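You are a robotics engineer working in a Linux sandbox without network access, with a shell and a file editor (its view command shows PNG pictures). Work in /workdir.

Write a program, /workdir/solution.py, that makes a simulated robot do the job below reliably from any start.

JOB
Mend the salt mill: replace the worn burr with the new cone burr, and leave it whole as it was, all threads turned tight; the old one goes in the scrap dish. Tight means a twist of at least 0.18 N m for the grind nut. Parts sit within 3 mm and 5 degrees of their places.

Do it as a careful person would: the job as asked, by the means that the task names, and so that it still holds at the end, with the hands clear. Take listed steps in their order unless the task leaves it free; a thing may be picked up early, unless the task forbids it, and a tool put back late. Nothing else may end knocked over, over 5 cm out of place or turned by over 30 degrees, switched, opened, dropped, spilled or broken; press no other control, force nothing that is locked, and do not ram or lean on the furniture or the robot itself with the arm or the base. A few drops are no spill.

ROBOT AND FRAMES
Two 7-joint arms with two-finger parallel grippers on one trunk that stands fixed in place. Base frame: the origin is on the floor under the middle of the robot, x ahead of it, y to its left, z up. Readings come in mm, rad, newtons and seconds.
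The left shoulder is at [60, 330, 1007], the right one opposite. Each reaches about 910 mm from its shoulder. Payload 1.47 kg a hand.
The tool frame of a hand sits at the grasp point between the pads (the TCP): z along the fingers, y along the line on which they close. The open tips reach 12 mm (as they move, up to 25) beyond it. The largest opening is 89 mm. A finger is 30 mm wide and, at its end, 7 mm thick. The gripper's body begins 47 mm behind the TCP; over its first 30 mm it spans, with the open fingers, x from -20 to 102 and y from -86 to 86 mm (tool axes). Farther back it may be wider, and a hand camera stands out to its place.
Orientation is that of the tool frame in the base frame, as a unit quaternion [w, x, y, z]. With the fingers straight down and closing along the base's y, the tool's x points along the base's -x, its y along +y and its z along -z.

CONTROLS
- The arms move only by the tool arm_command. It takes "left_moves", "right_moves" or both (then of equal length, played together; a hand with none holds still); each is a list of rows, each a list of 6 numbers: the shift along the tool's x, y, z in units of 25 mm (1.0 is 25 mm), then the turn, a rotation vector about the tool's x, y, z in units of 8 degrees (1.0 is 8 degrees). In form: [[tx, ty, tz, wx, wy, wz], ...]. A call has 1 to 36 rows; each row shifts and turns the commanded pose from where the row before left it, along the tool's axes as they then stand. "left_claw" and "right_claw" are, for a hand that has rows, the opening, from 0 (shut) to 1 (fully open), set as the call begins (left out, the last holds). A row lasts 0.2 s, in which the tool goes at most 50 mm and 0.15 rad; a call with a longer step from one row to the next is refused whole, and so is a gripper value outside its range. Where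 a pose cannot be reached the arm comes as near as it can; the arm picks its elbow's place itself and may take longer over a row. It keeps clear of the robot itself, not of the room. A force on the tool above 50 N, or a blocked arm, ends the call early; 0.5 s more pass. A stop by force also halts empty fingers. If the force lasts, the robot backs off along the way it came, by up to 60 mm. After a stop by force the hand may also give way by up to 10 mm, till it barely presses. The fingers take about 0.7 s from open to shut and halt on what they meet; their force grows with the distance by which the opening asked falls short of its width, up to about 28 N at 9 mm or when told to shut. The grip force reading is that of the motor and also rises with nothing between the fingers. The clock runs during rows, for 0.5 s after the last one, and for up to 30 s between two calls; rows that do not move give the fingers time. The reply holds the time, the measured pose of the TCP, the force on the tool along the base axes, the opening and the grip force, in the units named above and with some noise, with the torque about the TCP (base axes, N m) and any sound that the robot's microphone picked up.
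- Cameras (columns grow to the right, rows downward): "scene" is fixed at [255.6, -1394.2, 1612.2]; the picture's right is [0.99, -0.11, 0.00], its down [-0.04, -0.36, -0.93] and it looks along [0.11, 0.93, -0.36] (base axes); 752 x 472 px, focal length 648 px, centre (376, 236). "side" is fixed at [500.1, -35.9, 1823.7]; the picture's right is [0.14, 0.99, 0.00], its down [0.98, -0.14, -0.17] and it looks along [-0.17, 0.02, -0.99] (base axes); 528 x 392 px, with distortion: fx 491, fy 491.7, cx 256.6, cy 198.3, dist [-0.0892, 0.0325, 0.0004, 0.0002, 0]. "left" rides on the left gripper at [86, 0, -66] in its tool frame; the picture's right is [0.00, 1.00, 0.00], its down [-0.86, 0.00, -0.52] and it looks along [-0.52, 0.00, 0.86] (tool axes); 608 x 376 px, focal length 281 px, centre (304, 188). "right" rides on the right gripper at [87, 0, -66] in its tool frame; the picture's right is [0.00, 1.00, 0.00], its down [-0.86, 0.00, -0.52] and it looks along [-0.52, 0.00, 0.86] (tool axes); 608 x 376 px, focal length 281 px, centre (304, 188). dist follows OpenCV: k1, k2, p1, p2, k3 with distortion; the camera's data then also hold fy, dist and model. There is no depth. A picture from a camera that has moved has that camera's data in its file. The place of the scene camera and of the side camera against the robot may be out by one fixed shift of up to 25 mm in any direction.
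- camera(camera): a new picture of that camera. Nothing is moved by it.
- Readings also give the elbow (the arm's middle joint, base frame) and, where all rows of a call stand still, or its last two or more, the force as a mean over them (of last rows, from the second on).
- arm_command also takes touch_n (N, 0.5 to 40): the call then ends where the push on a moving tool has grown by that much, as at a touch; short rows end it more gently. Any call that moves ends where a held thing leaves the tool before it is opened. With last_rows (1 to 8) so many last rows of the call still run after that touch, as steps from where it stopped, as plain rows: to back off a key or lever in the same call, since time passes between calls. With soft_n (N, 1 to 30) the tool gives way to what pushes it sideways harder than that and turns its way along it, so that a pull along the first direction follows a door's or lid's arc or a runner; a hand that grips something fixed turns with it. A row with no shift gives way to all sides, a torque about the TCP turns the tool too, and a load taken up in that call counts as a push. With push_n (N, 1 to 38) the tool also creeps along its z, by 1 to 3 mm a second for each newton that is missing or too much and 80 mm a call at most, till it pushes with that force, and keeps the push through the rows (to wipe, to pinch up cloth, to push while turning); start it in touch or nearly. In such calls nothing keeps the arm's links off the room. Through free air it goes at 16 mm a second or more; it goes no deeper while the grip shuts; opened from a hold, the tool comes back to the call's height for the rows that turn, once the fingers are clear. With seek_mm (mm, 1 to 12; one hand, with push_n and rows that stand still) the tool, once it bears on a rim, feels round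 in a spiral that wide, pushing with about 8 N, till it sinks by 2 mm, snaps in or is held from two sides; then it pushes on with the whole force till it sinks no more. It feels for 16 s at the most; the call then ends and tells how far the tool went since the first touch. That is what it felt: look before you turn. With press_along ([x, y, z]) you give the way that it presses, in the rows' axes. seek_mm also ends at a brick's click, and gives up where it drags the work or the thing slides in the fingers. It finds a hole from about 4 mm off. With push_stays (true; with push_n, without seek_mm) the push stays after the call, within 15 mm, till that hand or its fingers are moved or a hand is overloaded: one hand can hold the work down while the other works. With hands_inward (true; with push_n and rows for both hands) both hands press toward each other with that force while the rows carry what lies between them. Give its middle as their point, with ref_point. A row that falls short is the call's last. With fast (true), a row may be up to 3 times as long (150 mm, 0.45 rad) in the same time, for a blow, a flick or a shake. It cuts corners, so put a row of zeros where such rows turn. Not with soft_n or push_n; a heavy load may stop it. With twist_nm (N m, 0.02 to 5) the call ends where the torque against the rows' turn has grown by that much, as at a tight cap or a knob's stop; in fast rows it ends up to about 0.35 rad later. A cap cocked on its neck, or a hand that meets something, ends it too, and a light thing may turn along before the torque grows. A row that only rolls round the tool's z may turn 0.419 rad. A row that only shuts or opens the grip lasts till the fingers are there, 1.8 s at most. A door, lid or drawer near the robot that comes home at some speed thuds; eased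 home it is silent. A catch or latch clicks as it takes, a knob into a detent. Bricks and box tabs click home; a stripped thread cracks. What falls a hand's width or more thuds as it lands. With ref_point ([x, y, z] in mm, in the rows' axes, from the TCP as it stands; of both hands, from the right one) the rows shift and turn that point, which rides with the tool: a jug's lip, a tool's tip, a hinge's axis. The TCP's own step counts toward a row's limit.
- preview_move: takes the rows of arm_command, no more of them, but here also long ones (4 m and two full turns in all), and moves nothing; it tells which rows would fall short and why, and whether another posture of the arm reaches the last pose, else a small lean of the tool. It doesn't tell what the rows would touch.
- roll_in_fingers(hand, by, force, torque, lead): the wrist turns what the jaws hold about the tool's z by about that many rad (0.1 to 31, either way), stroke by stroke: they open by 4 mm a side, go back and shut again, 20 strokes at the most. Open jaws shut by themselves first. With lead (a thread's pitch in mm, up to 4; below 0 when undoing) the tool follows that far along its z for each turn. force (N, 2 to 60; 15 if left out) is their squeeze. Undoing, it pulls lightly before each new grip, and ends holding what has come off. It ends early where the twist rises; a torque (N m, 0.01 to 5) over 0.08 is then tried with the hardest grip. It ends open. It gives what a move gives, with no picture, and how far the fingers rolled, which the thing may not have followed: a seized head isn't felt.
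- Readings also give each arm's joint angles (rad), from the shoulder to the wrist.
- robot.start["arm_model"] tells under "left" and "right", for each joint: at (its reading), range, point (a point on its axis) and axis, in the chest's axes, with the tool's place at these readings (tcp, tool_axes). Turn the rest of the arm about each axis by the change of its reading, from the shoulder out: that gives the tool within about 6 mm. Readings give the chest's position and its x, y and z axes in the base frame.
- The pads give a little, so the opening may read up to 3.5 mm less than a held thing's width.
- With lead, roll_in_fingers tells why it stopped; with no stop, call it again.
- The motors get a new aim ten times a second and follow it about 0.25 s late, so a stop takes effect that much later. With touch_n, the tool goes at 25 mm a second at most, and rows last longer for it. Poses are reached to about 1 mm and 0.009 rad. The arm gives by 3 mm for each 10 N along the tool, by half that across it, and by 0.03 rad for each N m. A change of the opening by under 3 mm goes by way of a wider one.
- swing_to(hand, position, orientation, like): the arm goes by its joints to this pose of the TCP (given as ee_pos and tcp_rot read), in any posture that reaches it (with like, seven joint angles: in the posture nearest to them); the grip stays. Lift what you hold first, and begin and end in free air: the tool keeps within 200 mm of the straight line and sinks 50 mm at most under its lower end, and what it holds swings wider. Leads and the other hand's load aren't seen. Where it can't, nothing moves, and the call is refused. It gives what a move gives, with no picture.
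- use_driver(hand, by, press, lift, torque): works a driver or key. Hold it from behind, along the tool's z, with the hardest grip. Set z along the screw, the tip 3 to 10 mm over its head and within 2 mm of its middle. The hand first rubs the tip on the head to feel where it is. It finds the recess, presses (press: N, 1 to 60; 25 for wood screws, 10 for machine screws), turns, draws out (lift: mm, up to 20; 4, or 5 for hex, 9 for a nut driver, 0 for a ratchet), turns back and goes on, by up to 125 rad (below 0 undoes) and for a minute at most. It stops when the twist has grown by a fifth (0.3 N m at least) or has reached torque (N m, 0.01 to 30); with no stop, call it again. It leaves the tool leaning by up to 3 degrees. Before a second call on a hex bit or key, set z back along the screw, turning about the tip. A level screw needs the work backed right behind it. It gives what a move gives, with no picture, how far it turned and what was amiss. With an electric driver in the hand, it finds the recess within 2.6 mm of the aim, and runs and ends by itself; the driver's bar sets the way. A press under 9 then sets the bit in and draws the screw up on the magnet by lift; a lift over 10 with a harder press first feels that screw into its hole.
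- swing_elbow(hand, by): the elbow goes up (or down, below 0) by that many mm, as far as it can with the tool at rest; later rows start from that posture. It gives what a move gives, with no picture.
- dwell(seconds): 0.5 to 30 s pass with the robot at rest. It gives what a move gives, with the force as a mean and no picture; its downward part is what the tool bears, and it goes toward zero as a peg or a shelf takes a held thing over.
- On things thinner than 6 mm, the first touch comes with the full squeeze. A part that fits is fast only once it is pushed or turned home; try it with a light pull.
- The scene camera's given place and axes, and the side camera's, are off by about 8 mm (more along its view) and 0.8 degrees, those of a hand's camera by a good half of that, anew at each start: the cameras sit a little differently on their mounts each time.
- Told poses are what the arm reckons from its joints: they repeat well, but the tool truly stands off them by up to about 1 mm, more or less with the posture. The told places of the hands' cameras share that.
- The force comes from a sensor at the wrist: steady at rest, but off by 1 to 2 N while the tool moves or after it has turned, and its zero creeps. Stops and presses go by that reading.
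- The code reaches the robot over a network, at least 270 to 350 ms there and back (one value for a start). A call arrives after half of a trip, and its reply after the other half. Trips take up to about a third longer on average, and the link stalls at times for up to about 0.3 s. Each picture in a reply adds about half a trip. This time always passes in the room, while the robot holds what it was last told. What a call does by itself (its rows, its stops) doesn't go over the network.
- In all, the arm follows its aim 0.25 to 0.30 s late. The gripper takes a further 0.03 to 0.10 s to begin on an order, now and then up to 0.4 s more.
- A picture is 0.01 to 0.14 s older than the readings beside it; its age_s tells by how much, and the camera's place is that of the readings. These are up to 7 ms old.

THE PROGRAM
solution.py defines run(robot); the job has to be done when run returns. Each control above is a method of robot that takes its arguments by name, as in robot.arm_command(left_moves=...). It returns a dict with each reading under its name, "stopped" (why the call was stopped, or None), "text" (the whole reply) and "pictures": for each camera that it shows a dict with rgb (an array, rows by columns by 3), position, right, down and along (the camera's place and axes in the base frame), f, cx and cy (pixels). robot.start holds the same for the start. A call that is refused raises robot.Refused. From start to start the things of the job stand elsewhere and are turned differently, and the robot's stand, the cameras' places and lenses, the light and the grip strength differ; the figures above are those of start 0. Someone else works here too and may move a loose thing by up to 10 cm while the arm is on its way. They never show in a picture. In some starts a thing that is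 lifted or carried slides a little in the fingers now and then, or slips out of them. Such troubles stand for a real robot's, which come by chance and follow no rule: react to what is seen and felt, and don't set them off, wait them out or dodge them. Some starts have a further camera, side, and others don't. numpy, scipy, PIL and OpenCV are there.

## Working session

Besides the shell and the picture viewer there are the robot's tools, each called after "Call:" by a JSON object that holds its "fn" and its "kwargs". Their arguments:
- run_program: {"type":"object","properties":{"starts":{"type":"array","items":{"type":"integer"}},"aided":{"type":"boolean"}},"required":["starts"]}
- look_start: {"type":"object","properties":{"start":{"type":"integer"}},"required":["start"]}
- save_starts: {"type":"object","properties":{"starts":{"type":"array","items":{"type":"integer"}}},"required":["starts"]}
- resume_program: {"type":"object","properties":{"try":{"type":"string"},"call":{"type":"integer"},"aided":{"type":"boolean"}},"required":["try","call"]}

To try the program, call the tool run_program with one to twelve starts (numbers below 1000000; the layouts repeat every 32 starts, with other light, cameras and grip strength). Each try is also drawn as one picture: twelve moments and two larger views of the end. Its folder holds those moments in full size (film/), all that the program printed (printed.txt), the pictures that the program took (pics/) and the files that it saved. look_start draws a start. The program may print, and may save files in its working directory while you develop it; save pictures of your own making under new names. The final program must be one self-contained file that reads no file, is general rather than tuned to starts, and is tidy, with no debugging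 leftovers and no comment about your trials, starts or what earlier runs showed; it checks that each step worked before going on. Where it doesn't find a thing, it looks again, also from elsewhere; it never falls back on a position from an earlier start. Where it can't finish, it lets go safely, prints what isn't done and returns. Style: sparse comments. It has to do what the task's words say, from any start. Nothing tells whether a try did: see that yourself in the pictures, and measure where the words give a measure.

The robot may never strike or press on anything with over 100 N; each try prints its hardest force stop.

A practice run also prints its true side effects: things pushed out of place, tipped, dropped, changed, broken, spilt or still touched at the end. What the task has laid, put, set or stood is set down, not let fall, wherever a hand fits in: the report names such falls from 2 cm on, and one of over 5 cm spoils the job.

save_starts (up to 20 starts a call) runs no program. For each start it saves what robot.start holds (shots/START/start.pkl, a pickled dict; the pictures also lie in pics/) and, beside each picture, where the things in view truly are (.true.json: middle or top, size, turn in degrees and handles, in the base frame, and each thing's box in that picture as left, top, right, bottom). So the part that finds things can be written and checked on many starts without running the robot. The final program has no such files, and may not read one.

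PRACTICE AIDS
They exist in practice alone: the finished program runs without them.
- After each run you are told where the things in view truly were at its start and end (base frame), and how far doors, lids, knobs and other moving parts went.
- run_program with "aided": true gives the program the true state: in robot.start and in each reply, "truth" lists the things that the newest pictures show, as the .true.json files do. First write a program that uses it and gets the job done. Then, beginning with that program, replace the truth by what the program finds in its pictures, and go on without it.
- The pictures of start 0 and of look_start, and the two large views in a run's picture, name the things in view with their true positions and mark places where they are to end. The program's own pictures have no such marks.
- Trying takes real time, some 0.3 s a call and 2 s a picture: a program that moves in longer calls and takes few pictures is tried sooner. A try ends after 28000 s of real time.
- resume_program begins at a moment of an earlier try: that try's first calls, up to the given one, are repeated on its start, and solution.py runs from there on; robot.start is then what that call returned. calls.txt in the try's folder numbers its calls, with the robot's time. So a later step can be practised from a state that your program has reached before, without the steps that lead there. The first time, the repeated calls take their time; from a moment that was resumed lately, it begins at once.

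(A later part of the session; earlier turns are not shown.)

```bash
cd /workdir && sed -n 1,480p main.py
```

```text
"""Replaces the worn burr of a salt mill.

The left hand steadies the mill. The right hand does the work and finds everything with its own camera.
Lengths are in mm, heights count from the counter, and a hand's yaw and pitch are in degrees.
"""
from collections import namedtuple
from copy import copy

import cv2
import numpy as np
from scipy import ndimage
from scipy.optimize import least_squares
from scipy.spatial.transform import Rotation

# profile: (level over the middle, radius) from the underside up; bore: the level it reaches and its radius;
# band: the level of the widest stretch; sink: the TCP over the top when gripped upright;
# rim and rest: heights of the underside where the part meets the mill and where it comes to lie.
Part = namedtuple('Part', 'name radius height profile bore band sink rim rest')
CAP = Part('cap', 28, 50, ((-25, 27.6), (23.5, 27.9), (25, 26.4)), (23, 25.4), 0, -12, 115, 105)
NUT = Part('grind nut', 14, 14, ((-7, 8), (-3, 8), (-3, 13.6), (7, 13.1)), (7, 3.2), 2, 14, 144, 137)
NEW = Part('new burr', 14.5, 26, ((-13, 10.7), (1, 14.3), (13, 13.6)), (13, 3.1), 7, 13.5, 144, 105)
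WORN = NEW._replace(name='worn burr', profile=((-13, 10.7), (1, 14.3), (13, 14)))

# axis points from a part's underside to its top.
Pose = namedtuple('Pose', 'middle axis')

COUNTER = 890.0
MILL_RADIUS, RING_TOP, SHAFT_TOP = 29.0, 115.0, 144.0
RING_EDGES = ((16.5, 115.0), (25.25, 114.0), (25.25, 103.75), (28.5, 104.5))
NUT_HOME, THREAD_PITCH, THREAD_TURNS = 145.0, 1.0, 6.0
DISH_HALF, DISH_CORNER, DISH_HEIGHT, DISH_FLOOR = 51.0, 18.0, 20.0, 4.0
DISH_EDGES = ((50.5, 18.0), (48.0, 21.0))

CRUISE = 196.0
WORK_YAW, STROKE = -188.0, 160.0
HOLD_YAW, HOLD_PITCH, HOLD_HEIGHT = -8.0, 55.0, 76.0
OPEN, FINGERTIP = 89.0, 25.3
LEANS, TURNS = (0, 8, -8, 16, -16, 24, -24, 32, -32), ((-60, 90), (30, -90))
SURE, LIKELY, FAINT, TRACE = 1.0, 0.7, 0.48, 0.38

UP = np.array([0.0, 0.0, 1.0])
STILL = [0.0] * 6


class Stuck(Exception):
    """The job cannot go on."""


class Dropped(Exception):
    """The carried part has left the fingers."""


def at(xy, height=0.0):
    return np.array([xy[0], xy[1], COUNTER + height])


def apart(a, b):
    return np.linalg.norm(np.asarray(a)[..., :2] - np.asarray(b)[..., :2], axis=-1)


def heading(degrees):
    return np.array([np.cos(np.radians(degrees)), np.sin(np.radians(degrees)), 0.0])


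def angle_of(direction):
    return np.degrees(np.arctan2(direction[1], direction[0]))


def tool_axes(yaw, pitch=0.0):
    """Fingers down, tipped by pitch toward the heading yaw; the camera is on the side facing away from it."""
    return Rotation.from_euler('ZY', [yaw, -pitch], degrees=True).as_matrix() @ np.diag([-1.0, 1.0, -1.0])


def grid(centre, half, step):
    x, y = np.meshgrid(*[np.arange(-h, h + step / 2, step) for h in np.broadcast_to(half, 2)], indexing='ij')
    return np.stack([x, y, 0 * x], -1) + centre


def arc(radius, height=0.0, middle=0.0, half=np.pi, count=40):
    """Points on a level circle, each with its tangent."""
    angle = middle + half * (2 * np.arange(count) + 1 - count) / count
    c, s = np.cos(angle), np.sin(angle)
    return np.column_stack([radius * c, radius * s, np.full(count, height), -s, c, 0 * c])


def square(half, height, yaw):
    """Points on the straight sides of a level square, each with its tangent."""
    sides = [(heading(yaw + turn), heading(yaw + turn + 90)) for turn in range(0, 360, 90)]
    return np.array([[*half * (out + offset * along) + height * UP, *along]
                     for out, along in sides for offset in np.linspace(-0.68, 0.68, 8)])


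def rings(radii, heights=(0.0,), count=12):
    return np.vstack([arc(r, h, count=count)[:, :3] for r in radii for h in heights])


def face(part):
    """The edges on a part's top, round its middle."""
    (level, radius), (end, hole) = part.profile[-1], part.bore
    return np.vstack([arc(radius, level, count=48), arc(hole, level, count=32)][:1 + (end == level)])


def outline(part, axis, eye):
    """All the edges of a part that show from the place eye, both taken from the part's middle."""
    (levels, radii), (end, bore) = np.transpose(part.profile), part.bore
    front = eye - (eye @ axis) * axis
    away = np.linalg.norm(front)
    frame = np.array([front / away, np.cross(axis, front) / away, axis])
    circles = [*part.profile, (levels[0], bore), (end, bore)]
    edges = [arc(radius, level, count=int(16 + 2 * radius)) for level, radius in circles]
    for level in np.arange(levels[0] + 1, levels[-1], 1.8 * np.linalg.norm(eye) / away):
        radius = np.interp(level, levels, radii)
        angle = np.arccos(min(radius / away, 1))
        edges += [[radius * np.cos(angle), side * radius * np.sin(angle), level, 0, 0, 1] for side in (1, -1)]
    edges = np.vstack(edges)
    sight = frame @ eye - edges[:, None, :3]
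    rays = edges[:, None, :3] + np.arange(1, 75, 0.5)[:, None] * sight / np.linalg.norm(sight, axis=2, keepdims=True)
    radius, level = apart(rays, (0, 0)), rays[..., 2]
    solid = (radius < np.interp(level, levels, radii, 0, 0) - 0.15) & ((radius > bore + 0.15) | (level > end))
    return (edges[~solid.any(1)].reshape(-1, 3) @ frame).reshape(-1, 6)


def depth(part, axis):
    """How far a part reaches below its middle."""
    return max(radius * np.hypot(*axis[:2]) - level * axis[2] for level, radius in part.profile)


def on_counter(part, xy, axis=UP):
    return Pose(at(xy, depth(part, axis)), axis)


def upright(pose):
    return pose.axis[2] > 0.9


def on_its_side(pose):
    return abs(pose.axis[2]) < 0.5


def grasp(part, pose, yaw, pitch, turn=0):
    """The TCP that has the part deepest between the pads, with the tips off the counter before and after a turn."""
    if upright(pose) and not pitch:
        return pose.middle + (part.height / 2 + part.sink) * UP
    axes = tool_axes(yaw, pitch)
    axis = axes.T @ pose.axis
    x, inset = np.reshape(np.meshgrid(np.arange(-14, 14.1, 0.5), np.arange(-8, 16, 0.5)), (2, -1))
    middles = np.column_stack([x, 0 * x, FINGERTIP - inset]) - part.band * axis
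    before, after = (depth(part, frame @ axis) + (FINGERTIP * UP - middles) @ frame[2] - 15 * abs(frame[2, 0])
                     for frame in (axes, tool_axes(yaw, pitch + turn)))
    hold = np.minimum(inset, 15 - np.abs(x)) + 0.05 * (inset - np.abs(x))
    return pose.middle - axes @ middles[np.argmax(hold - 100 * ((before < 2) | (after < -4)))]


def lean_cost(pitch):
    return 8 + 0.5 * abs(pitch) if pitch else 0


def finger_boxes(width):
    tip, half = 26.5 - 14.5 * (width / OPEN) ** 2.4, width / 2
    boxes = [((-15, 15), (half, half + 7), (-25, tip)), ((-15, 15), (half + 6, half + 14), (-40, tip - 14)),
             ((-19, 19), (half + 4, half + 34), (-58, tip - 48))]
    return [(x, (side * y[0], side * y[1]), z) for x, y, z in boxes for side in (1, -1)]


def hand_points(width):
    body = [((-18, 18), (-width / 2 - 42, width / 2 + 42), (-100, -40)), ((-38, 38), (-56, 56), (-200, -65)),
            ((-60, -38), (-20, 20), (-135, -95)), ((40, 110), (-20, 20), (-120, -55)),
            ((-53, 53), (-53, 53), (-300, -210))]
    lattices = [np.meshgrid(*[np.linspace(a, b, int(abs(b - a) / 18) + 2) for a, b in box])
                for box in finger_boxes(width) + body]
    return np.vstack([np.stack(lattice, -1).reshape(-1, 3) for lattice in lattices])


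def clearance(points, obstacles):
    """The least gap between points and upright cylinders (x, y, radius, height)."""
    beside = apart(points[:, None], obstacles) - obstacles[:, 2]
    return np.maximum(beside, points[:, None, 2] - COUNTER - obstacles[:, 3]).min()


class View:
    """A picture of the working hand's camera, whose mounting error is a shift and a turn."""

    def __init__(self, picture, tcp, axes, width, mount):
        self.mount = mount
        self.origin = np.array(picture['position'], float)
        self.frame = np.array([picture['right'], picture['down'], picture['along']], float).T
        self.focal, self.centre = picture['f'], np.array([picture['cx'], picture['cy']]) - 0.5
        rgb = cv2.GaussianBlur(np.asarray(picture['rgb'], np.float32), (0, 0), 0.8) + 1
        self.seen = np.ones(rgb.shape[:2], np.float32)
        for box in finger_boxes(width):
            self.blank(self.seen, np.stack(np.meshgrid(*box), -1).reshape(-1, 3) @ axes.T + tcp)
        margin = 5 if mount.any() else 35
        self.seen = cv2.erode(self.seen, np.ones((margin, margin), np.uint8))

        # Colours are taken against the counter, which is the commonest light one.
        grey = rgb.mean(2)
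        low, high = np.percentile(grey[self.seen > 0], [72, 90])
        tone = rgb / np.median(rgb[(grey >= low) & (grey <= high)], axis=0)
        self.light = tone.mean(2)
        self.warmth = np.log((tone[..., 0] + 0.03) / (tone[..., 2] + 0.03))

        tone = np.log(tone + 0.15)
        gx, gy = cv2.Sobel(tone, -1, 1, 0, scale=0.125), cv2.Sobel(tone, -1, 0, 1, scale=0.125)
        xx, yy, xy = (gx * gx).mean(2), (gy * gy).mean(2), (gx * gy).mean(2)
        energy = cv2.GaussianBlur(xx + yy, (0, 0), 1.8) + 3 * np.percentile(xx + yy, 30) + 0.012 ** 2
        self.edges = np.dstack([(xx - yy) / energy * self.seen, 2 * xy / energy * self.seen, self.seen])

    @property
    def eye(self):
        return self.origin + self.frame @ self.mount[:3]

    def project(self, points, mount=None):
        mount = self.mount if mount is None else mount
        frame = self.frame @ Rotation.from_rotvec(mount[3:]).as_matrix()
        p = (points - self.origin - self.frame @ mount[:3]) @ frame
        return self.focal * p[..., :2] / np.maximum(p[..., 2:], 1) + self.centre

    def blank(self, image, points):
        cv2.fillConvexPoly(image, cv2.convexHull(np.round(self.project(points)).astype(np.int32)), 0)

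    def without(self, things):
        """A copy of the view with upright cylinders (x, y, radius, height) left out."""
        view = copy(self)
        view.seen = self.seen.copy()
        for x, y, radius, height in things:
            self.blank(view.seen, at((x, y)) + rings([radius + 7], (0, height + 3), 24))
        view.edges = self.edges * view.seen[..., None]
        return view

    def sample(self, image, points):
        pixels = self.project(points).astype(np.float32)
        flat, image = pixels.reshape(-1, pixels.shape[-2], 2), np.asarray(image, np.float32)
        values = [cv2.remap(image, flat[i:i + 30000], None, cv2.INTER_LINEAR) for i in range(0, len(flat), 30000)]
        return np.concatenate(values).reshape(pixels.shape[:-1] + image.shape[2:])

    def match(self, outline, spots):
        """How well the picture's edges run along an outline put at each of the spots."""
        if len(spots) > 2000:
            return np.concatenate([self.match(outline, some) for some in np.array_split(spots, len(spots) // 1000)])
        points = spots[:, None] + outline[:, :3]
        u, v = np.moveaxis(self.project(points + outline[:, 3:]) - self.project(points), -1, 0)
        c, s, seen = np.moveaxis(self.sample(self.edges, points), -1, 0)
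        along = (c * (v * v - u * u) - 2 * s * u * v) / (u * u + v * v + 1e-9)
        return along.sum(-1) / np.maximum(seen.sum(-1), 0.7 * len(outline))

    def fit(self, outline, guess, half):
        """The best place for an outline on the level of a guess, and its score."""
        step = np.linalg.norm(guess + outline[0, :3] - self.eye) / self.focal * 1.4
        spots = grid(guess, half, step).reshape(-1, 3)
        for _ in range(3):
            scores = self.match(outline, spots)
            best = spots[scores.argmax()]
            spots, step = grid(best, step, step / 4).reshape(-1, 3), step / 4
        return best, scores.max()

    def fit_in_depth(self, outline, guess, half, rises):
        """As fit, but also on other levels along the line of sight."""
        ray = guess - self.eye
        return max((self.fit(outline, guess + rise * ray / ray[2], half) for rise in rises), key=lambda found: found[1])

    def lettering(self, middle):
        """The dark marks on the cap's top, by radius and degree."""
        marks = self.sample(self.light, middle + rings(np.arange(5, 23), [CAP.height / 2], 360).reshape(-1, 360, 3))
        marks = np.minimum(marks / (cv2.GaussianBlur(marks, (0, 0), 12) + 0.02) - 1, 0)
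        marks -= marks.mean(1, keepdims=True)
        return marks / (np.linalg.norm(marks) + 1e-9)


def likeness(marks, others):
    """How alike two letterings are, for each degree of turn between them."""
    return np.fft.irfft((np.fft.rfft(marks) * np.fft.rfft(others).conj()).sum(0))


def share(views, test, points):
    """The share of the points (last axis) that pass a test in the views which show them."""
    passed = sum(v.sample(np.dstack([test(v) * v.seen, v.seen]), points).sum(-2) for v in views)
    return passed[..., 0] / np.maximum(passed[..., 1], 0.6 * points.shape[-2])


def brown(view):
    return (view.warmth > 0.18) & (view.light < 0.42)


def steely(view):
    return (view.warmth < 0.15) & (view.light > 0.3)


def rusty(view):
    return view.warmth > 0.25


def black(view):
    return np.clip((0.72 - view.light) / 0.2, 0, 1) * (view.warmth < 0.12)


def plain(view):
    light = cv2.GaussianBlur(np.minimum(view.light, 0.97), (0, 0), 1.0)
    return (light > 0.62) & (np.hypot(*np.gradient(light)) < 0.016)


def find_mill(views, centre, half, misses=()):
    """The mill by its wooden body, with steel above it and light counter round it; earlier misses count less."""
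    spots = grid(at(centre), half, 5.0)
    signs = ((1.0, brown, rings([18], (3, 15, 30, 42), 6)), (0.5, steely, rings([18], (70, 100, 130), 6)),
             (0.5, lambda view: view.light > 0.6, rings([48])))
    scores = sum(weight * share(views, test, spots[..., None, :] + points) for weight, test, points in signs)
    if scores.max() < 1.2:
        return None
    scores -= 0.4 * sum(apart(spots, miss) < 50 for miss in misses)
    best = spots.reshape(-1, 3)[scores.argmax()]
    return spots[(scores > scores.max() - 0.03) & (apart(spots, best) < 30)].mean(0)[:2]


def find_dish(views, centre, half):
    """The x, y and yaw of the dish: a dark patch with light counter round it and a square rim."""
    spots = grid(at(centre, DISH_HEIGHT / 2), half, 4.0)
    reach = np.linalg.norm(grid(0, 92, 4.0), axis=-1)
    inside, border = reach < 48, (reach > 72) & (reach < 90)
    dark = share(views, black, spots[..., None, :]).astype(np.float32)
    scores = cv2.filter2D(dark, -1, inside / inside.sum() - border / border.sum())
    peaks = (scores == ndimage.maximum_filter(scores, 21)) & (scores > 0.3)
    yaws = np.arange(0, 90, 3)
    rims = [np.vstack([square(*edge, yaw) for edge in DISH_EDGES]) for yaw in yaws]
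    for patch in spots[peaks][np.argsort(-scores[peaks])[:6]]:
        near = grid(at(patch), 12, 1.5).reshape(-1, 3)
        matches = np.max([[view.match(rim, near) for rim in rims] for view in views], 0)
        if matches.max() > 0.92:
            return np.array([*near[matches.max(0).argmax(), :2], yaws[matches.max(1).argmax()]])
    return None


def map_counter(views, centre, things):
    """Spots on the counter, the free room round each, and the clutter behind them; known things are left out."""
    spots = grid(at(centre), (350, 480), 5.0)
    free = share([view.without(things) for view in views], plain, spots[..., None, :] + rings([2], count=4)) > 0.7
    for x, y, radius, height in things:
        free |= apart(spots, (x, y)) < radius + 0.3 * height + 18
    labels, _ = ndimage.label(ndimage.binary_opening(free, iterations=2))
    free = labels == np.bincount(labels[labels > 0]).argmax()
    taken = np.maximum.accumulate(free) & ~free
    inset = 5 * ndimage.distance_transform_edt(ndimage.binary_opening(taken, np.ones((13, 13))))[::4, ::4]
    cells = (inset > 0) & (inset < 70)
    clutter = np.column_stack([spots[::4, ::4][cells][:, :2], np.full(cells.sum(), 14), 60 + 3.5 * inset[cells]])
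    # What looks plain behind or between other things may be white or clear clutter.
    free &= ~np.maximum.accumulate(ndimage.binary_opening(taken, np.ones((2, 9))))
    free[free.sum(1) < 0.2 * free.sum(1).max()] = False
    return spots, 5 * ndimage.distance_transform_edt(np.pad(free, 1))[1:-1, 1:-1], clutter


def find_strays(views, spots, room, part):
    """Places on the free counter where something of a part's size shows; best first."""
    odd = share(views, lambda view: ~plain(view), spots[..., None, :] + rings([2], [5], 4)).astype(np.float32)
    reach = np.linalg.norm(grid(0, 60, 5.0), axis=-1) - part.radius
    inside, border = reach < 3, (reach > 16) & (reach < 30)
    scores = cv2.filter2D(odd, -1, inside / inside.sum() - border / border.sum()) + 1e-6 * room
    peaks = (scores == ndimage.maximum_filter(scores, 11)) & (scores > 0.12) & (room > 5)
    return spots[peaks][np.argsort(-scores[peaks])]


def resting_axes(part):
    """The ways in which a part can lie; a burr also rests on its cone."""
    slopes = np.radians([0, 16] if part in (NEW, WORN) else [0])
    return [UP, -UP] + [np.cos(slope) * heading(yaw) + np.sin(slope) * UP
                        for slope in slopes for yaw in np.arange(0, 360, 140 / part.radius)]


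def recognise(views, part, xy, half, axes):
    """The pose of a part on the counter, with one of the axes, that fits the pictures best; and its score.

    The pictures may disagree about its place by a little.
    """
    fits = []
    for axis in axes:
        middle = on_counter(part, xy, axis).middle
        outlines, spots = [outline(part, axis, view.eye - middle) for view in views], grid(middle, half, 1.5)
        scores = sum(ndimage.maximum_filter(view.match(edges, spots.reshape(-1, 3)).reshape(spots.shape[:2]), 2)
                     for view, edges in zip(views, outlines))
        fits.append((scores.max(), spots.reshape(-1, 3)[scores.argmax()], axis, outlines))
    poses = []
    for _, spot, axis, outlines in sorted(fits, key=lambda fit: -fit[0])[:8]:
        middles, scores = zip(*[view.fit(edges, spot, 2) for view, edges in zip(views, outlines)])
        weight = np.dot([len(edges) for edges in outlines], np.subtract(scores, 0.4))
        poses.append((weight, Pose(np.mean(middles, 0), axis), np.mean(scores)))
    return max(poses, key=lambda pose: pose[0])[1:]


def closed_end_first(views, pose):
    """The pose of the cap on its side, with the axis put right: the open end is the dark one."""
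    disc, evidence = rings([12, 17, 21]) @ np.array([np.cross(pose.axis, UP), UP, pose.axis]), 0
    for view in views:
        facing = (view.eye - pose.middle) @ pose.axis
        if abs(facing) > 0.8 * CAP.height:
            end = view.sample(view.light, pose.middle + np.sign(facing) * CAP.height / 2 * pose.axis + disc)
            evidence += np.sign(facing) * (np.percentile(end, 30) - 0.44)
    return Pose(pose.middle, -pose.axis) if evidence < 0 else pose


def calibrate(views, pixels, guess):
    """The camera's mounting error, the place of a point that all views show, and the misfit in pixels."""
    def misfit(x):
        errors = [view.project(guess + [x[6], x[7], 0], x[:6]) - pixel for view, pixel in zip(views, pixels)]
        return np.r_[np.ravel(errors), x[:3] / 15, x[3:6] / 0.025]
    result = least_squares(misfit, np.zeros(8), x_scale=[1, 1, 1, 0.005, 0.005, 0.005, 1, 1], loss='soft_l1')
    return result.x[:6], guess + [*result.x[6:], 0], np.abs(result.fun[:-6]).max()


class Arm:
    """One arm, moved by the place, yaw and pitch of its tool."""

    def __init__(self, robot, side, readings):
        self.robot, self.side, self.readings = robot, side, readings
        joints = np.array(robot.start['arm_model'][side]['point']) + robot.start['chest position']
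        self.shoulder = joints[0]
        self.span = np.linalg.norm(joints[3] - joints[1]) + np.linalg.norm(joints[5] - joints[3])
        # The last joint tells which way round the wrist is wound, and so which multiple of 360 belongs to the yaw.
        wound = np.degrees(self.read('joint angles')[6]) + 180
        self.yaw = self.bearing(self.pos) + (wound if side == 'left' else -wound)
        self.pitch, self.load = 0.0, None
        self.sync()

    def read(self, name):
        return self.readings[f'{self.side}_{name}']

    @property
    def pos(self):
        return np.array(self.read('ee_pos'), float)

    @property
    def axes(self):
        return Rotation.from_quat(np.roll(self.read('tcp_rot'), -1)).as_matrix()

    @property
    def arrived(self):
        return np.linalg.norm(self.pos - self.goal) < 10

    def sync(self):
        self.aim, self.goal, self.aim_axes = self.pos, self.pos, self.axes
        yaw = np.degrees(np.arctan2(-self.axes[0, 1], self.axes[1, 1]))
        self.yaw = yaw + 360 * round((self.yaw - yaw) / 360)

    def bearing(self, pos):
        return angle_of(pos[:2] - self.shoulder[:2])

    def slack(self, pos, axes):
        """How much farther the arm could stretch at this pose."""
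        wrist = pos - 247 * axes[:, 2] - self.shoulder
        along = wrist @ axes[:, 2]
        return self.span - 12 - np.hypot(np.linalg.norm(wrist - along * axes[:, 2]) - 76, along)

    def leaned(self, pos, axes):
        """The axes, tipped outward just enough to bring the place within reach."""
        about = heading(self.bearing(pos) - 90)
        for lean in np.radians(np.arange(0, 50, 0.5)):
            tipped = Rotation.from_rotvec(about * lean).as_matrix() @ axes
            if self.slack(pos, tipped) >= 0:
                break
        return tipped

    def send(self, rows, width=None, **options):
        options[f'{self.side}_moves'] = [[float(value) for value in row] for row in rows]
        if width is not None:
            options[f'{self.side}_claw'] = float(np.clip(width / OPEN, 0, 1))
        reply = self.robot.arm_command(**options)
        self.readings.update(reply)
        if reply['stopped']:
            self.sync()
        if self.load and ('left the tool' in (reply['stopped'] or '') or not self.grips(self.load)):
            raise Dropped
        return reply

    def go(self, pos=None, yaw=None, pitch=None, width=None, step=35.0, wait=0, rest=0, loaded=False, **options):
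        """Moves in a straight line, between rows of standing still. In free air a small miss is made up next time."""
        pos = self.goal if pos is None else np.array(pos, float)
        start = np.array([self.yaw, self.pitch])
        angles = np.array([self.yaw if yaw is None else yaw, self.pitch if pitch is None else pitch])
        distance = np.linalg.norm(pos - self.aim)
        rolling = distance < 2 and angles[1] == 0 == self.pitch and self.slack(pos, tool_axes(0)) > 0
        count = int(np.ceil(max(distance / step, np.linalg.norm(angles - start) / (22 if rolling else 7), 1)))
        rows, origin = [STILL] * wait, self.aim
        for t in np.arange(1, count + 1) / count:
```

```bash
cd /workdir && sed -n 480,900p main.py
```

```text
        for t in np.arange(1, count + 1) / count:
            place = origin + t * (pos - origin)
            axes = self.leaned(place, tool_axes(*start + t * (angles - start)))
            turn = Rotation.from_matrix(self.aim_axes.T @ axes).as_rotvec()
            limit = 0.41 if rolling and np.linalg.norm(turn[:2]) < 1e-4 else 0.145
            pieces = int(np.linalg.norm(turn) / limit) + 1
            for _ in range(pieces):
                rows.append([*self.aim_axes.T @ (place - self.aim) / pieces / 25, *np.degrees(turn) / pieces / 8])
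                self.aim_axes = self.aim_axes @ Rotation.from_rotvec(turn / pieces).as_matrix()
            self.aim, self.aim_axes = place, axes
        rows += [STILL] * rest
        self.goal, (self.yaw, self.pitch) = pos, angles
        for first in range(0, len(rows), 36):
            reply = self.send(rows[first:first + 36], width, **options)
            if reply['stopped']:
                if 'left the tool' in reply['stopped']:
                    return self.go(pos, *angles, width, step, **options)
                if not options:
                    raise Stuck(f'the {self.side} arm was stopped on its way')
                return reply
        if not loaded and not options:
            miss, twist = self.pos - self.aim, Rotation.from_matrix(self.aim_axes.T @ self.axes).as_rotvec()
            gain = 1.0 if np.linalg.norm(miss) > 2.5 else 0.6
            self.aim = self.aim + gain * miss
            self.aim_axes = self.aim_axes @ Rotation.from_rotvec(gain * twist).as_matrix()
        return reply

    def settle(self):
        for _ in range(3):
            if np.linalg.norm(self.pos - self.goal) > 0.5:
                self.go(rest=1)

    def grip(self, width):
        self.send([STILL], width)

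    def grips(self, part):
        return -6 < self.read('grip_width') - 2 * part.radius < 3

    def push(self, force, rows=6):
        reply = self.send([STILL] * rows, push_n=force)
        self.sync()
        self.aim = self.aim - 0.72 * max(self.read('contact_force')[2], 0) * UP
        return reply

    def comes_loose(self, lift):
        """Whether what is gripped follows a light pull; if not, the hand goes back."""
        self.go(rest=2, loaded=True)
        before, bearing = self.pos[2], self.read('mean force')[2]
        self.go(self.goal + lift * UP, rest=3, loaded=True)
        if bearing - self.read('mean force')[2] < 2.5 and self.pos[2] - before > 0.55 * lift:
            return True
        self.go(self.goal - lift * UP, loaded=True)
        return False

    def square_elbow(self):
        """Brings the elbow into the plane of shoulder and hand, away from the other arm."""
        bearing = np.radians(self.bearing(self.pos))
        like = [bearing - 0.1, 0.25, 0.1, 1.35, 0.0, 1.55, bearing - np.radians(self.yaw) - np.pi]
        try:
            self.readings.update(self.robot.swing_to(hand=self.side, position=self.read('ee_pos'),
                                                     orientation=self.read('tcp_rot'), like=[float(q) for q in like]))
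        except self.robot.Refused:
            return
        self.sync()


class Job:
    def __init__(self, robot):
        self.robot, self.readings = robot, dict(robot.start)
        self.holder, self.hand = Arm(robot, 'left', self.readings), Arm(robot, 'right', self.readings)
        self.mount = np.zeros(6)
        self.mill = self.dish = self.lettering = self.cap_yaw = None
        self.spots = self.room = self.clutter = None
        self.stack, self.loose = [WORN, NUT, CAP], {}
        self.in_hand = None
        self.holding = False
        self.undone = 0.0

    # Looking

    def look(self):
        reply = self.robot.camera(camera='right')
        self.readings.update(reply)
        hand = self.hand
        return View(reply['pictures']['right'], hand.pos, hand.axes, hand.read('grip_width'), self.mount)

    def pause(self, seconds):
        self.readings.update(self.robot.dwell(seconds=seconds))

    def sweep(self, x):
        """Pictures along the counter, with the fingers shut to hide little."""
        for y in (100, -100, -300):
            self.travel(at((x, y), 250), min(0, self.hand.bearing((x, y)) - 25), width=0)
            yield self.look()

    def look_round(self, xy):
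        """Pictures of a place from above and then from several sides."""
        for shift, turn in (((0, 0), 0), ((0, -80), 0), ((-70, 70), 60), ((-70, -20), -70), ((-110, 0), 130)):
            self.travel(at(xy[:2] + shift, self.cruise + 15), WORK_YAW + turn)
            yield self.look()

    def look_from_two_sides(self, place, yaw=WORK_YAW, height=None):
        """Two pictures at right angles; the place is asked for anew before each."""
        for side in sorted((yaw + 45, yaw - 45), key=lambda side: abs(side - self.hand.yaw)):
            self.travel(at(place(), height or self.cruise), side)
            yield self.look()

    def look_closely(self, part, pose, yaw):
        """Two pictures of a part from as low as there is room for, both aslant to its axis."""
        if on_its_side(pose):
            yaw += (angle_of(pose.axis) - yaw + 45) % 90 - 45
        rating, heights = self.judge(part, pose.middle), np.arange(2 * part.radius + 50, CRUISE, 20)
        roomy = (h for h in heights if min(rating(at(pose.middle, h), yaw + side, 0) for side in (45, -45)) > 0)
        self.hand.grip(2 * part.radius + 22)
        return list(self.look_from_two_sides(lambda: pose.middle, yaw, next(roomy, CRUISE)))

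    def survey(self):
        self.park_holder()
        views, misses, centre = [], [], (620, -100)
        for x in (450, 550, 380, 500):
            views += self.sweep(x)
            self.mill = find_mill(views, centre, (280, 420), misses)
            if self.mill is not None:
                if self.calibrate(views):
                    break
                misses.append(self.mill)
        else:
            raise Stuck('the mill was not found')
        for x in (None, 550, 380):
            views += self.sweep(x) if x else []
            self.dish = find_dish(views, centre, (300, 460))
            spot, score = max((view.fit(face(NEW), at(centre, NEW.height / 2), (240, 380)) for view in views
                               if view.eye[2] > COUNTER + 280), key=lambda found: found[1])
            if self.dish is not None and score > SURE:
                break
        else:
            raise Stuck('the scrap dish or the new burr was not found')
        self.loose[NEW] = on_counter(NEW, spot)
        self.spots, self.room, self.clutter = map_counter(views, centre, self.things())

    def calibrate(self, views):
        """Works out how the camera sits from pictures of the cap's top, and adds these to the views."""
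        top, rim, new, pixels = at(self.mill, self.top_height(CAP)), arc(CAP.profile[-1][1], count=48), [], []
        for yaw, ahead, aside, height in ((-95, 20, 0, 225), (-95, -10, 45, 190), (-188, -20, -80, 255),
                                          (-188, 0, 0, 185), (-275, -10, -45, 195), (-275, 40, 40, 250)):
            self.travel(at(top, height) - ahead * heading(yaw) + aside * heading(yaw + 90), yaw, width=OPEN)
            view = self.look()
            spot, score = view.fit_in_depth(rim, top, 36, np.arange(-12, 13, 4))
            if score > SURE:
                new.append(view)
                pixels.append(view.project(spot))
        if len(new) < 4:
            return False
        for _ in range(2):
            self.mount[:], top, misfit = calibrate(new, pixels, top)
            pixels = [view.project(view.fit(rim, top, 3)[0]) for view in new]
        self.mill = top[:2]
        views += new
        return misfit < 1.5

    def top_height(self, part):
        return NUT_HOME if part is NUT and not self.undone else part.rest + part.height

    def sight_mill(self, view, half):
        """Where a picture shows the mill near its known place, or None."""
        if CAP in self.stack:
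            edges = arc(CAP.profile[-1][1], self.top_height(CAP), count=48)
        else:
            toward = view.eye[:2] - self.mill
            edges = np.vstack([arc(*edge, np.arctan2(toward[1], toward[0]), 1.75, 30) for edge in RING_EDGES])
        spot, score = view.fit(edges, at(self.mill), half)
        return spot[:2] if score > LIKELY else None

    def mill_in_place(self):
        spot = self.sight_mill(self.look(), 8)
        return spot is not None and apart(spot, self.mill) < 3.5

    def centre_on_mill(self):
        """Crosses two lines of sight to the mill's axis; where it has gone, looks round for it."""
        for _ in range(4):
            views, spots = [], []
            for view in self.look_from_two_sides(lambda: self.mill):
                spot = self.sight_mill(view, 22)
                if spot is not None:
                    self.mill = spot
                    views.append(view)
                    spots.append(spot)
            if len(spots) == 2 and apart(*spots) < 4:
                across = [np.cross(at(spot) - view.eye, UP)[:2] for view, spot in zip(views, spots)]
                self.mill = np.linalg.solve(across, np.sum(np.multiply(across, spots), 1))
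                return views
            if len(spots) < 2 and not self.holding:
                self.pause(2)
                found = find_mill(list(self.look_round(self.mill)), self.mill, 150)
                self.mill = self.mill if found is None else found
        raise Stuck('the mill was lost from sight')

    def height_on_mill(self, part):
        """How high two new pictures show the part's top on the mill's axis, or None."""
        views, rim = self.centre_on_mill(), arc(part.profile[-1][1], count=48)
        levels = part.rest + part.height + np.arange(-10, 30, 0.25)
        scores = np.mean([[view.fit(rim, at(self.mill, level), 0.5)[1] for level in levels] for view in views], 0)
        return levels[scores.argmax()] if scores.max() > LIKELY else None

    def sight(self, part, view, pose, half, least=LIKELY):
        """The pose of a part as a picture shows it near a known one, or None."""
        if upright(pose) or part is CAP and not on_its_side(pose):
            middle, score = view.fit(face(part), pose.middle, half)
            return Pose(middle, pose.axis) if score > least else None
        return pose if view.fit(outline(part, pose.axis, view.eye - pose.middle), pose.middle, 4)[1] > TRACE else None

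    def shows_other_end(self, part, view, pose):
        """Whether a close picture shows a standing part the other way up than was thought.

        The cap is told by its lettering, which also gives the yaw at which it will read as it did on the mill.
        """
        if on_its_side(pose):
            return False
        if part is CAP:
            alike = likeness(self.lettering, view.lettering(pose.middle))
            self.cap_yaw = self.hand.yaw + alike.argmax()
            return upright(pose) != (alike.max() > 0.35)
        return upright(pose) and not upright(recognise([view], part, pose.middle, 6, [UP, -UP])[0])

    def unexplained(self, views, part):
        """Pictures less the mill, the dish and the other parts, where these show at their known places."""
        views = list(views)
        gone = [other for other, known in self.loose.items()
                if other is part or not any(self.sight(other, view, known, 6) for view in views)]
        return [view.without(self.things(but=gone)) for view in views]

    def examine(self, part, xy, overview):
        """The pose of a part near a place on the counter, whichever way it lies, or None; adds to the overview."""
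        yaw = self.yaw_along(xy, self.mill - xy[:2], 110) if apart(xy, self.mill) < 120 else WORK_YAW
        axes, known = resting_axes(part), self.loose[part]
        sense_known = on_its_side(known) and apart(xy, known.middle) < 15
        if sense_known:
            axes = [axis for axis in axes if axis @ known.axis > -0.5]
        views = self.unexplained(self.look_from_two_sides(lambda: xy, yaw), part)
        overview += views
        pose, score = recognise(views, part, xy, 8, [UP])
        if score < SURE:
            pose, score = recognise(views, part, xy, 20, axes)
        if score < TRACE:
            return None
        if score < SURE or not upright(pose) or apart(pose.middle, known.middle) > 10:
            views = self.unexplained(self.look_closely(part, pose, yaw), part)
            pose, score = recognise(views, part, pose.middle, 10, axes)
        if part is CAP and on_its_side(pose) and not sense_known:
            pose = closed_end_first(views, pose)
        if part is not CAP and (share(views, rusty, pose.middle + rings([4, 8])) > 0.5) != (part is WORN):
            return None
        return pose if score > FAINT else None

    def places_to_search(self, part, overview):
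        """Where a part was last, then the likeliest strays in an overview that is widened by and by."""
        tried = [self.loose[part].middle]
        yield tried[0]
        for count, views in ((2, ()), (3, self.sweep(450)), (3, self.look_round(tried[0])), (4, self.sweep(560))):
            overview += self.unexplained(views, part)
            for _ in range(count):
                for spot in find_strays(overview, self.spots, self.room, part):
                    if apart(tried, spot).min() > 15 and self.approachable(part, spot):
                        tried.append(spot)
                        yield spot
                        break

    def find(self, part):
        overview = []
        for spot in self.places_to_search(part, overview):
            pose = self.examine(part, spot, overview)
            if pose:
                self.loose[part] = pose
                return pose
        raise Stuck(f'the {part.name} was not found on the counter')

    # Planning

    def things(self, but=()):
        """The job's things as upright cylinders: two for the mill, one for each loose part, five for the dish."""
        top = (CAP.radius, self.top_height(CAP)) if CAP in self.stack else (NUT.radius, NUT.rest + NUT.height)
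        things = [(*self.mill, MILL_RADIUS, RING_TOP), (*self.mill, *top)]
        for part, pose in self.loose.items():
            radius = np.hypot(part.radius, part.height / 2) if on_its_side(pose) else part.radius
            things += [(*pose.middle[:2], radius, 2 * depth(part, pose.axis))] * (part not in but)
        x, y, yaw = self.dish
        corners = arc(np.sqrt(2) * (DISH_HALF - DISH_CORNER), 0, np.radians(yaw), count=4)[:, :2] + (x, y)
        things += [(x, y, DISH_HALF, DISH_HEIGHT)] + [(*corner, DISH_CORNER, DISH_HEIGHT) for corner in corners]
        return np.array(things)

    def judge(self, part, xy):
        """A rating of the hand's poses at a part there: over 0 where it has room and reach."""
        points = hand_points(2 * part.radius + 22)
        obstacles = np.vstack([self.things(but=[part]), self.clutter])
        obstacles = obstacles[apart(obstacles, xy) < max(330, apart(self.mill, xy) + 1)]

        def rating(tcp, yaw, pitch):
            axes = tool_axes(yaw, pitch)
            slack, outward = self.hand.slack(tcp, axes), axes[:, 2] @ heading(self.hand.bearing(tcp))
            # A bent arm whose tool points far outward has a straight wrist, where its joints flip over.
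            if slack < 5 or slack > 60 and outward > 0.45:
                return -np.inf
            gap = clearance(points @ axes.T + tcp, obstacles) - 2
            return min(gap, 18) * (4 if gap < 0 else 1 - 0.001 * abs(yaw - WORK_YAW))
        return rating

    def approachable(self, part, xy):
        """Whether a part at a place would be within reach, with room for the fingers to turn round over it."""
        sweep = at(xy, CRUISE - FINGERTIP) + rings([0, part.radius + 35])
        return (self.hand.slack(at(xy, part.height), tool_axes(self.hand.bearing(xy), max(LEANS))) > 5
                and clearance(sweep, np.vstack([self.things(), self.clutter])) > 0)

    def yaw_along(self, xy, direction, margin):
        """The yaw that heads nearest to a direction at a place, within a margin of the wrist's stops."""
        bearing = self.hand.bearing(xy)
        return bearing - np.clip((bearing - angle_of(direction)) % 360, margin, 360 - margin)

    def yaws(self, xy, along=None):
        """The yaws that the wrist allows at a place; or the one of them that heads along a direction."""
        if along is None:
            return self.hand.bearing(xy) - np.arange(30, 331, 10)
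        yaw = self.yaw_along(xy, along, 20)
        return [yaw] if yaw == self.yaw_along(xy, along, 0) else []

    def turning_grasps(self, part, pose, rating):
        """Rating, yaw, pitch and turn of the grasps with room to give a part a quarter turn toward upright."""
        grasps = []
        for along, (pitch, turn) in zip((pose.axis, -pose.axis) if on_its_side(pose) else [None], TURNS):
            for yaw in self.yaws(pose.middle, along):
                tcp = grasp(part, pose, yaw, pitch, turn)
                turned = pose.middle + tool_axes(yaw, pitch + turn) @ tool_axes(yaw, pitch).T @ (tcp - pose.middle)
                grasps.append((min(rating(tcp, yaw, pitch), rating(turned, yaw, pitch + turn)), yaw, pitch, turn))
        return [choice for choice in grasps if choice[0] > 0]

    def best_grasp(self, part, pose, erect):
        """The yaw and pitch to pick a part with, and the turn that is to follow."""
        rating = self.judge(part, pose.middle)
        grasps = self.turning_grasps(part, pose, rating) if erect and not upright(pose) else []
        if not grasps:
            ways = (pose.axis, -pose.axis) if on_its_side(pose) else [None]
            grasps = [(rating(grasp(part, pose, yaw, pitch), yaw, pitch) - lean_cost(pitch), yaw, pitch, 0)
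                      for along in ways for yaw in self.yaws(pose.middle, along) for pitch in LEANS]
        if max(grasps)[0] < -50:
            raise Stuck(f'the {part.name} cannot be reached')
        return max(grasps)[1:]

    def settings(self, xy, height, pitches):
        """Rating, yaw and pitch of the ways to put the carried part down at a place; best first."""
        rating = self.judge(self.hand.load, xy)
        return sorted(((rating(self.carrying_pose(xy, height, yaw, pitch), yaw, pitch)
                        - lean_cost(pitch - self.hand.pitch), yaw, pitch)
                       for yaw in self.yaws(xy) for pitch in pitches), reverse=True)

    def free_spot(self, part):
        """A roomy place within easy reach, away from the holding arm, and the yaw to put the carried part there."""
        spots, room = self.spots[::4, ::4].reshape(-1, 3), self.room[::4, ::4].ravel()
        things = self.things(but=[part])
        gap = (apart(spots[:, None], things) - things[:, 2]).min(1)
        aside = self.mill[1] - spots[:, 1] - 70
        worth = np.minimum(np.minimum(gap, aside) - part.radius, 55) + np.minimum(room - part.radius, 90)
        usable = (np.minimum(gap, room) > part.radius + 20) & ((aside > part.radius + 20) | (not self.holding))
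        for spot in spots[usable][np.argsort((0.1 * apart(spots, self.mill) - worth)[usable])]:
            if self.hand.slack(spot + CRUISE * UP, tool_axes(0)) > 15:
                for rating, yaw, pitch in self.settings(spot, 0, [self.hand.pitch]):
                    pose = on_counter(part, spot, tool_axes(yaw, pitch) @ self.in_hand.axis)
                    if rating > 3 and (upright(pose) or any(
                            choice[0] > 6 for choice in self.turning_grasps(part, pose, self.judge(part, spot)))):
                        return spot[:2], yaw
                    if not on_its_side(pose):
                        break
        raise Stuck(f'there is no room to put the {part.name} down')

    # Moving

    @property
    def cruise(self):
        """A height at which a carried part clears the mill even if it has slid to the fingertips."""
        return max(CRUISE, NUT.rest + NUT.height + FINGERTIP + 2 * self.hand.load.radius) if self.hand.load else CRUISE

    def travel(self, pos, yaw, pitch=0.0, width=None):
        """Takes the working hand up, over everything on the counter, and down to a pose."""
        hand, level = self.hand, max(COUNTER + self.cruise, pos[2])
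        if hand.goal[2] < level - 3:
            hand.go([*hand.goal[:2], level], step=25)
            if hand.pos[2] < COUNTER + CRUISE - 25:
                raise Stuck('the right arm does not come up')
        hand.go([*pos[:2], level], yaw, pitch, width, step=30)
        if not hand.arrived:
            hand.square_elbow()
            hand.go([*pos[:2], level], yaw, pitch, step=30)
        if pos[2] < level:
            if not hand.arrived:
                raise Stuck('a place is out of reach')
            hand.go(pos, step=25)

    def park_holder(self):
        self.holder.go(at((330, 380), 260), 0, 0, OPEN)

    def holder_path(self, things):
        """The room that the holding hand has on its best way to the mill, that way's yaw, and its end."""
        points, ways = hand_points(OPEN), []
        for yaw in HOLD_YAW + np.arange(-36, 25, 12):
            place = at(self.mill, HOLD_HEIGHT) - 8 * heading(yaw)
            path = [points @ tool_axes(yaw, HOLD_PITCH).T + place - back * heading(yaw) for back in (0, 40, 80)]
            ways.append((clearance(np.vstack(path), things), yaw, place))
        return max(ways, key=lambda way: min(way[0], 10) - 0.05 * abs(way[1] - HOLD_YAW))

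    def hold_mill(self):
        holder = self.holder
        for part, thing in zip(list(self.loose), self.things()[2:]):
            if self.holder_path(thing[None])[0] < 2:
                self.pick(part)
                self.park(part)
        self.travel(at(self.mill, 250) - 40 * heading(self.hand.bearing(self.mill)), WORK_YAW, width=OPEN)
        self.hand.square_elbow()
        for _ in range(4):
            self.centre_on_mill()
            self.hand.go(yaw=WORK_YAW)
            _, yaw, place = self.holder_path(self.things()[2:])
            back = -heading(yaw)
            holder.go(at((place[0] - 110, max(place[1] + 120, 150)), 200), yaw, HOLD_PITCH, OPEN)
```

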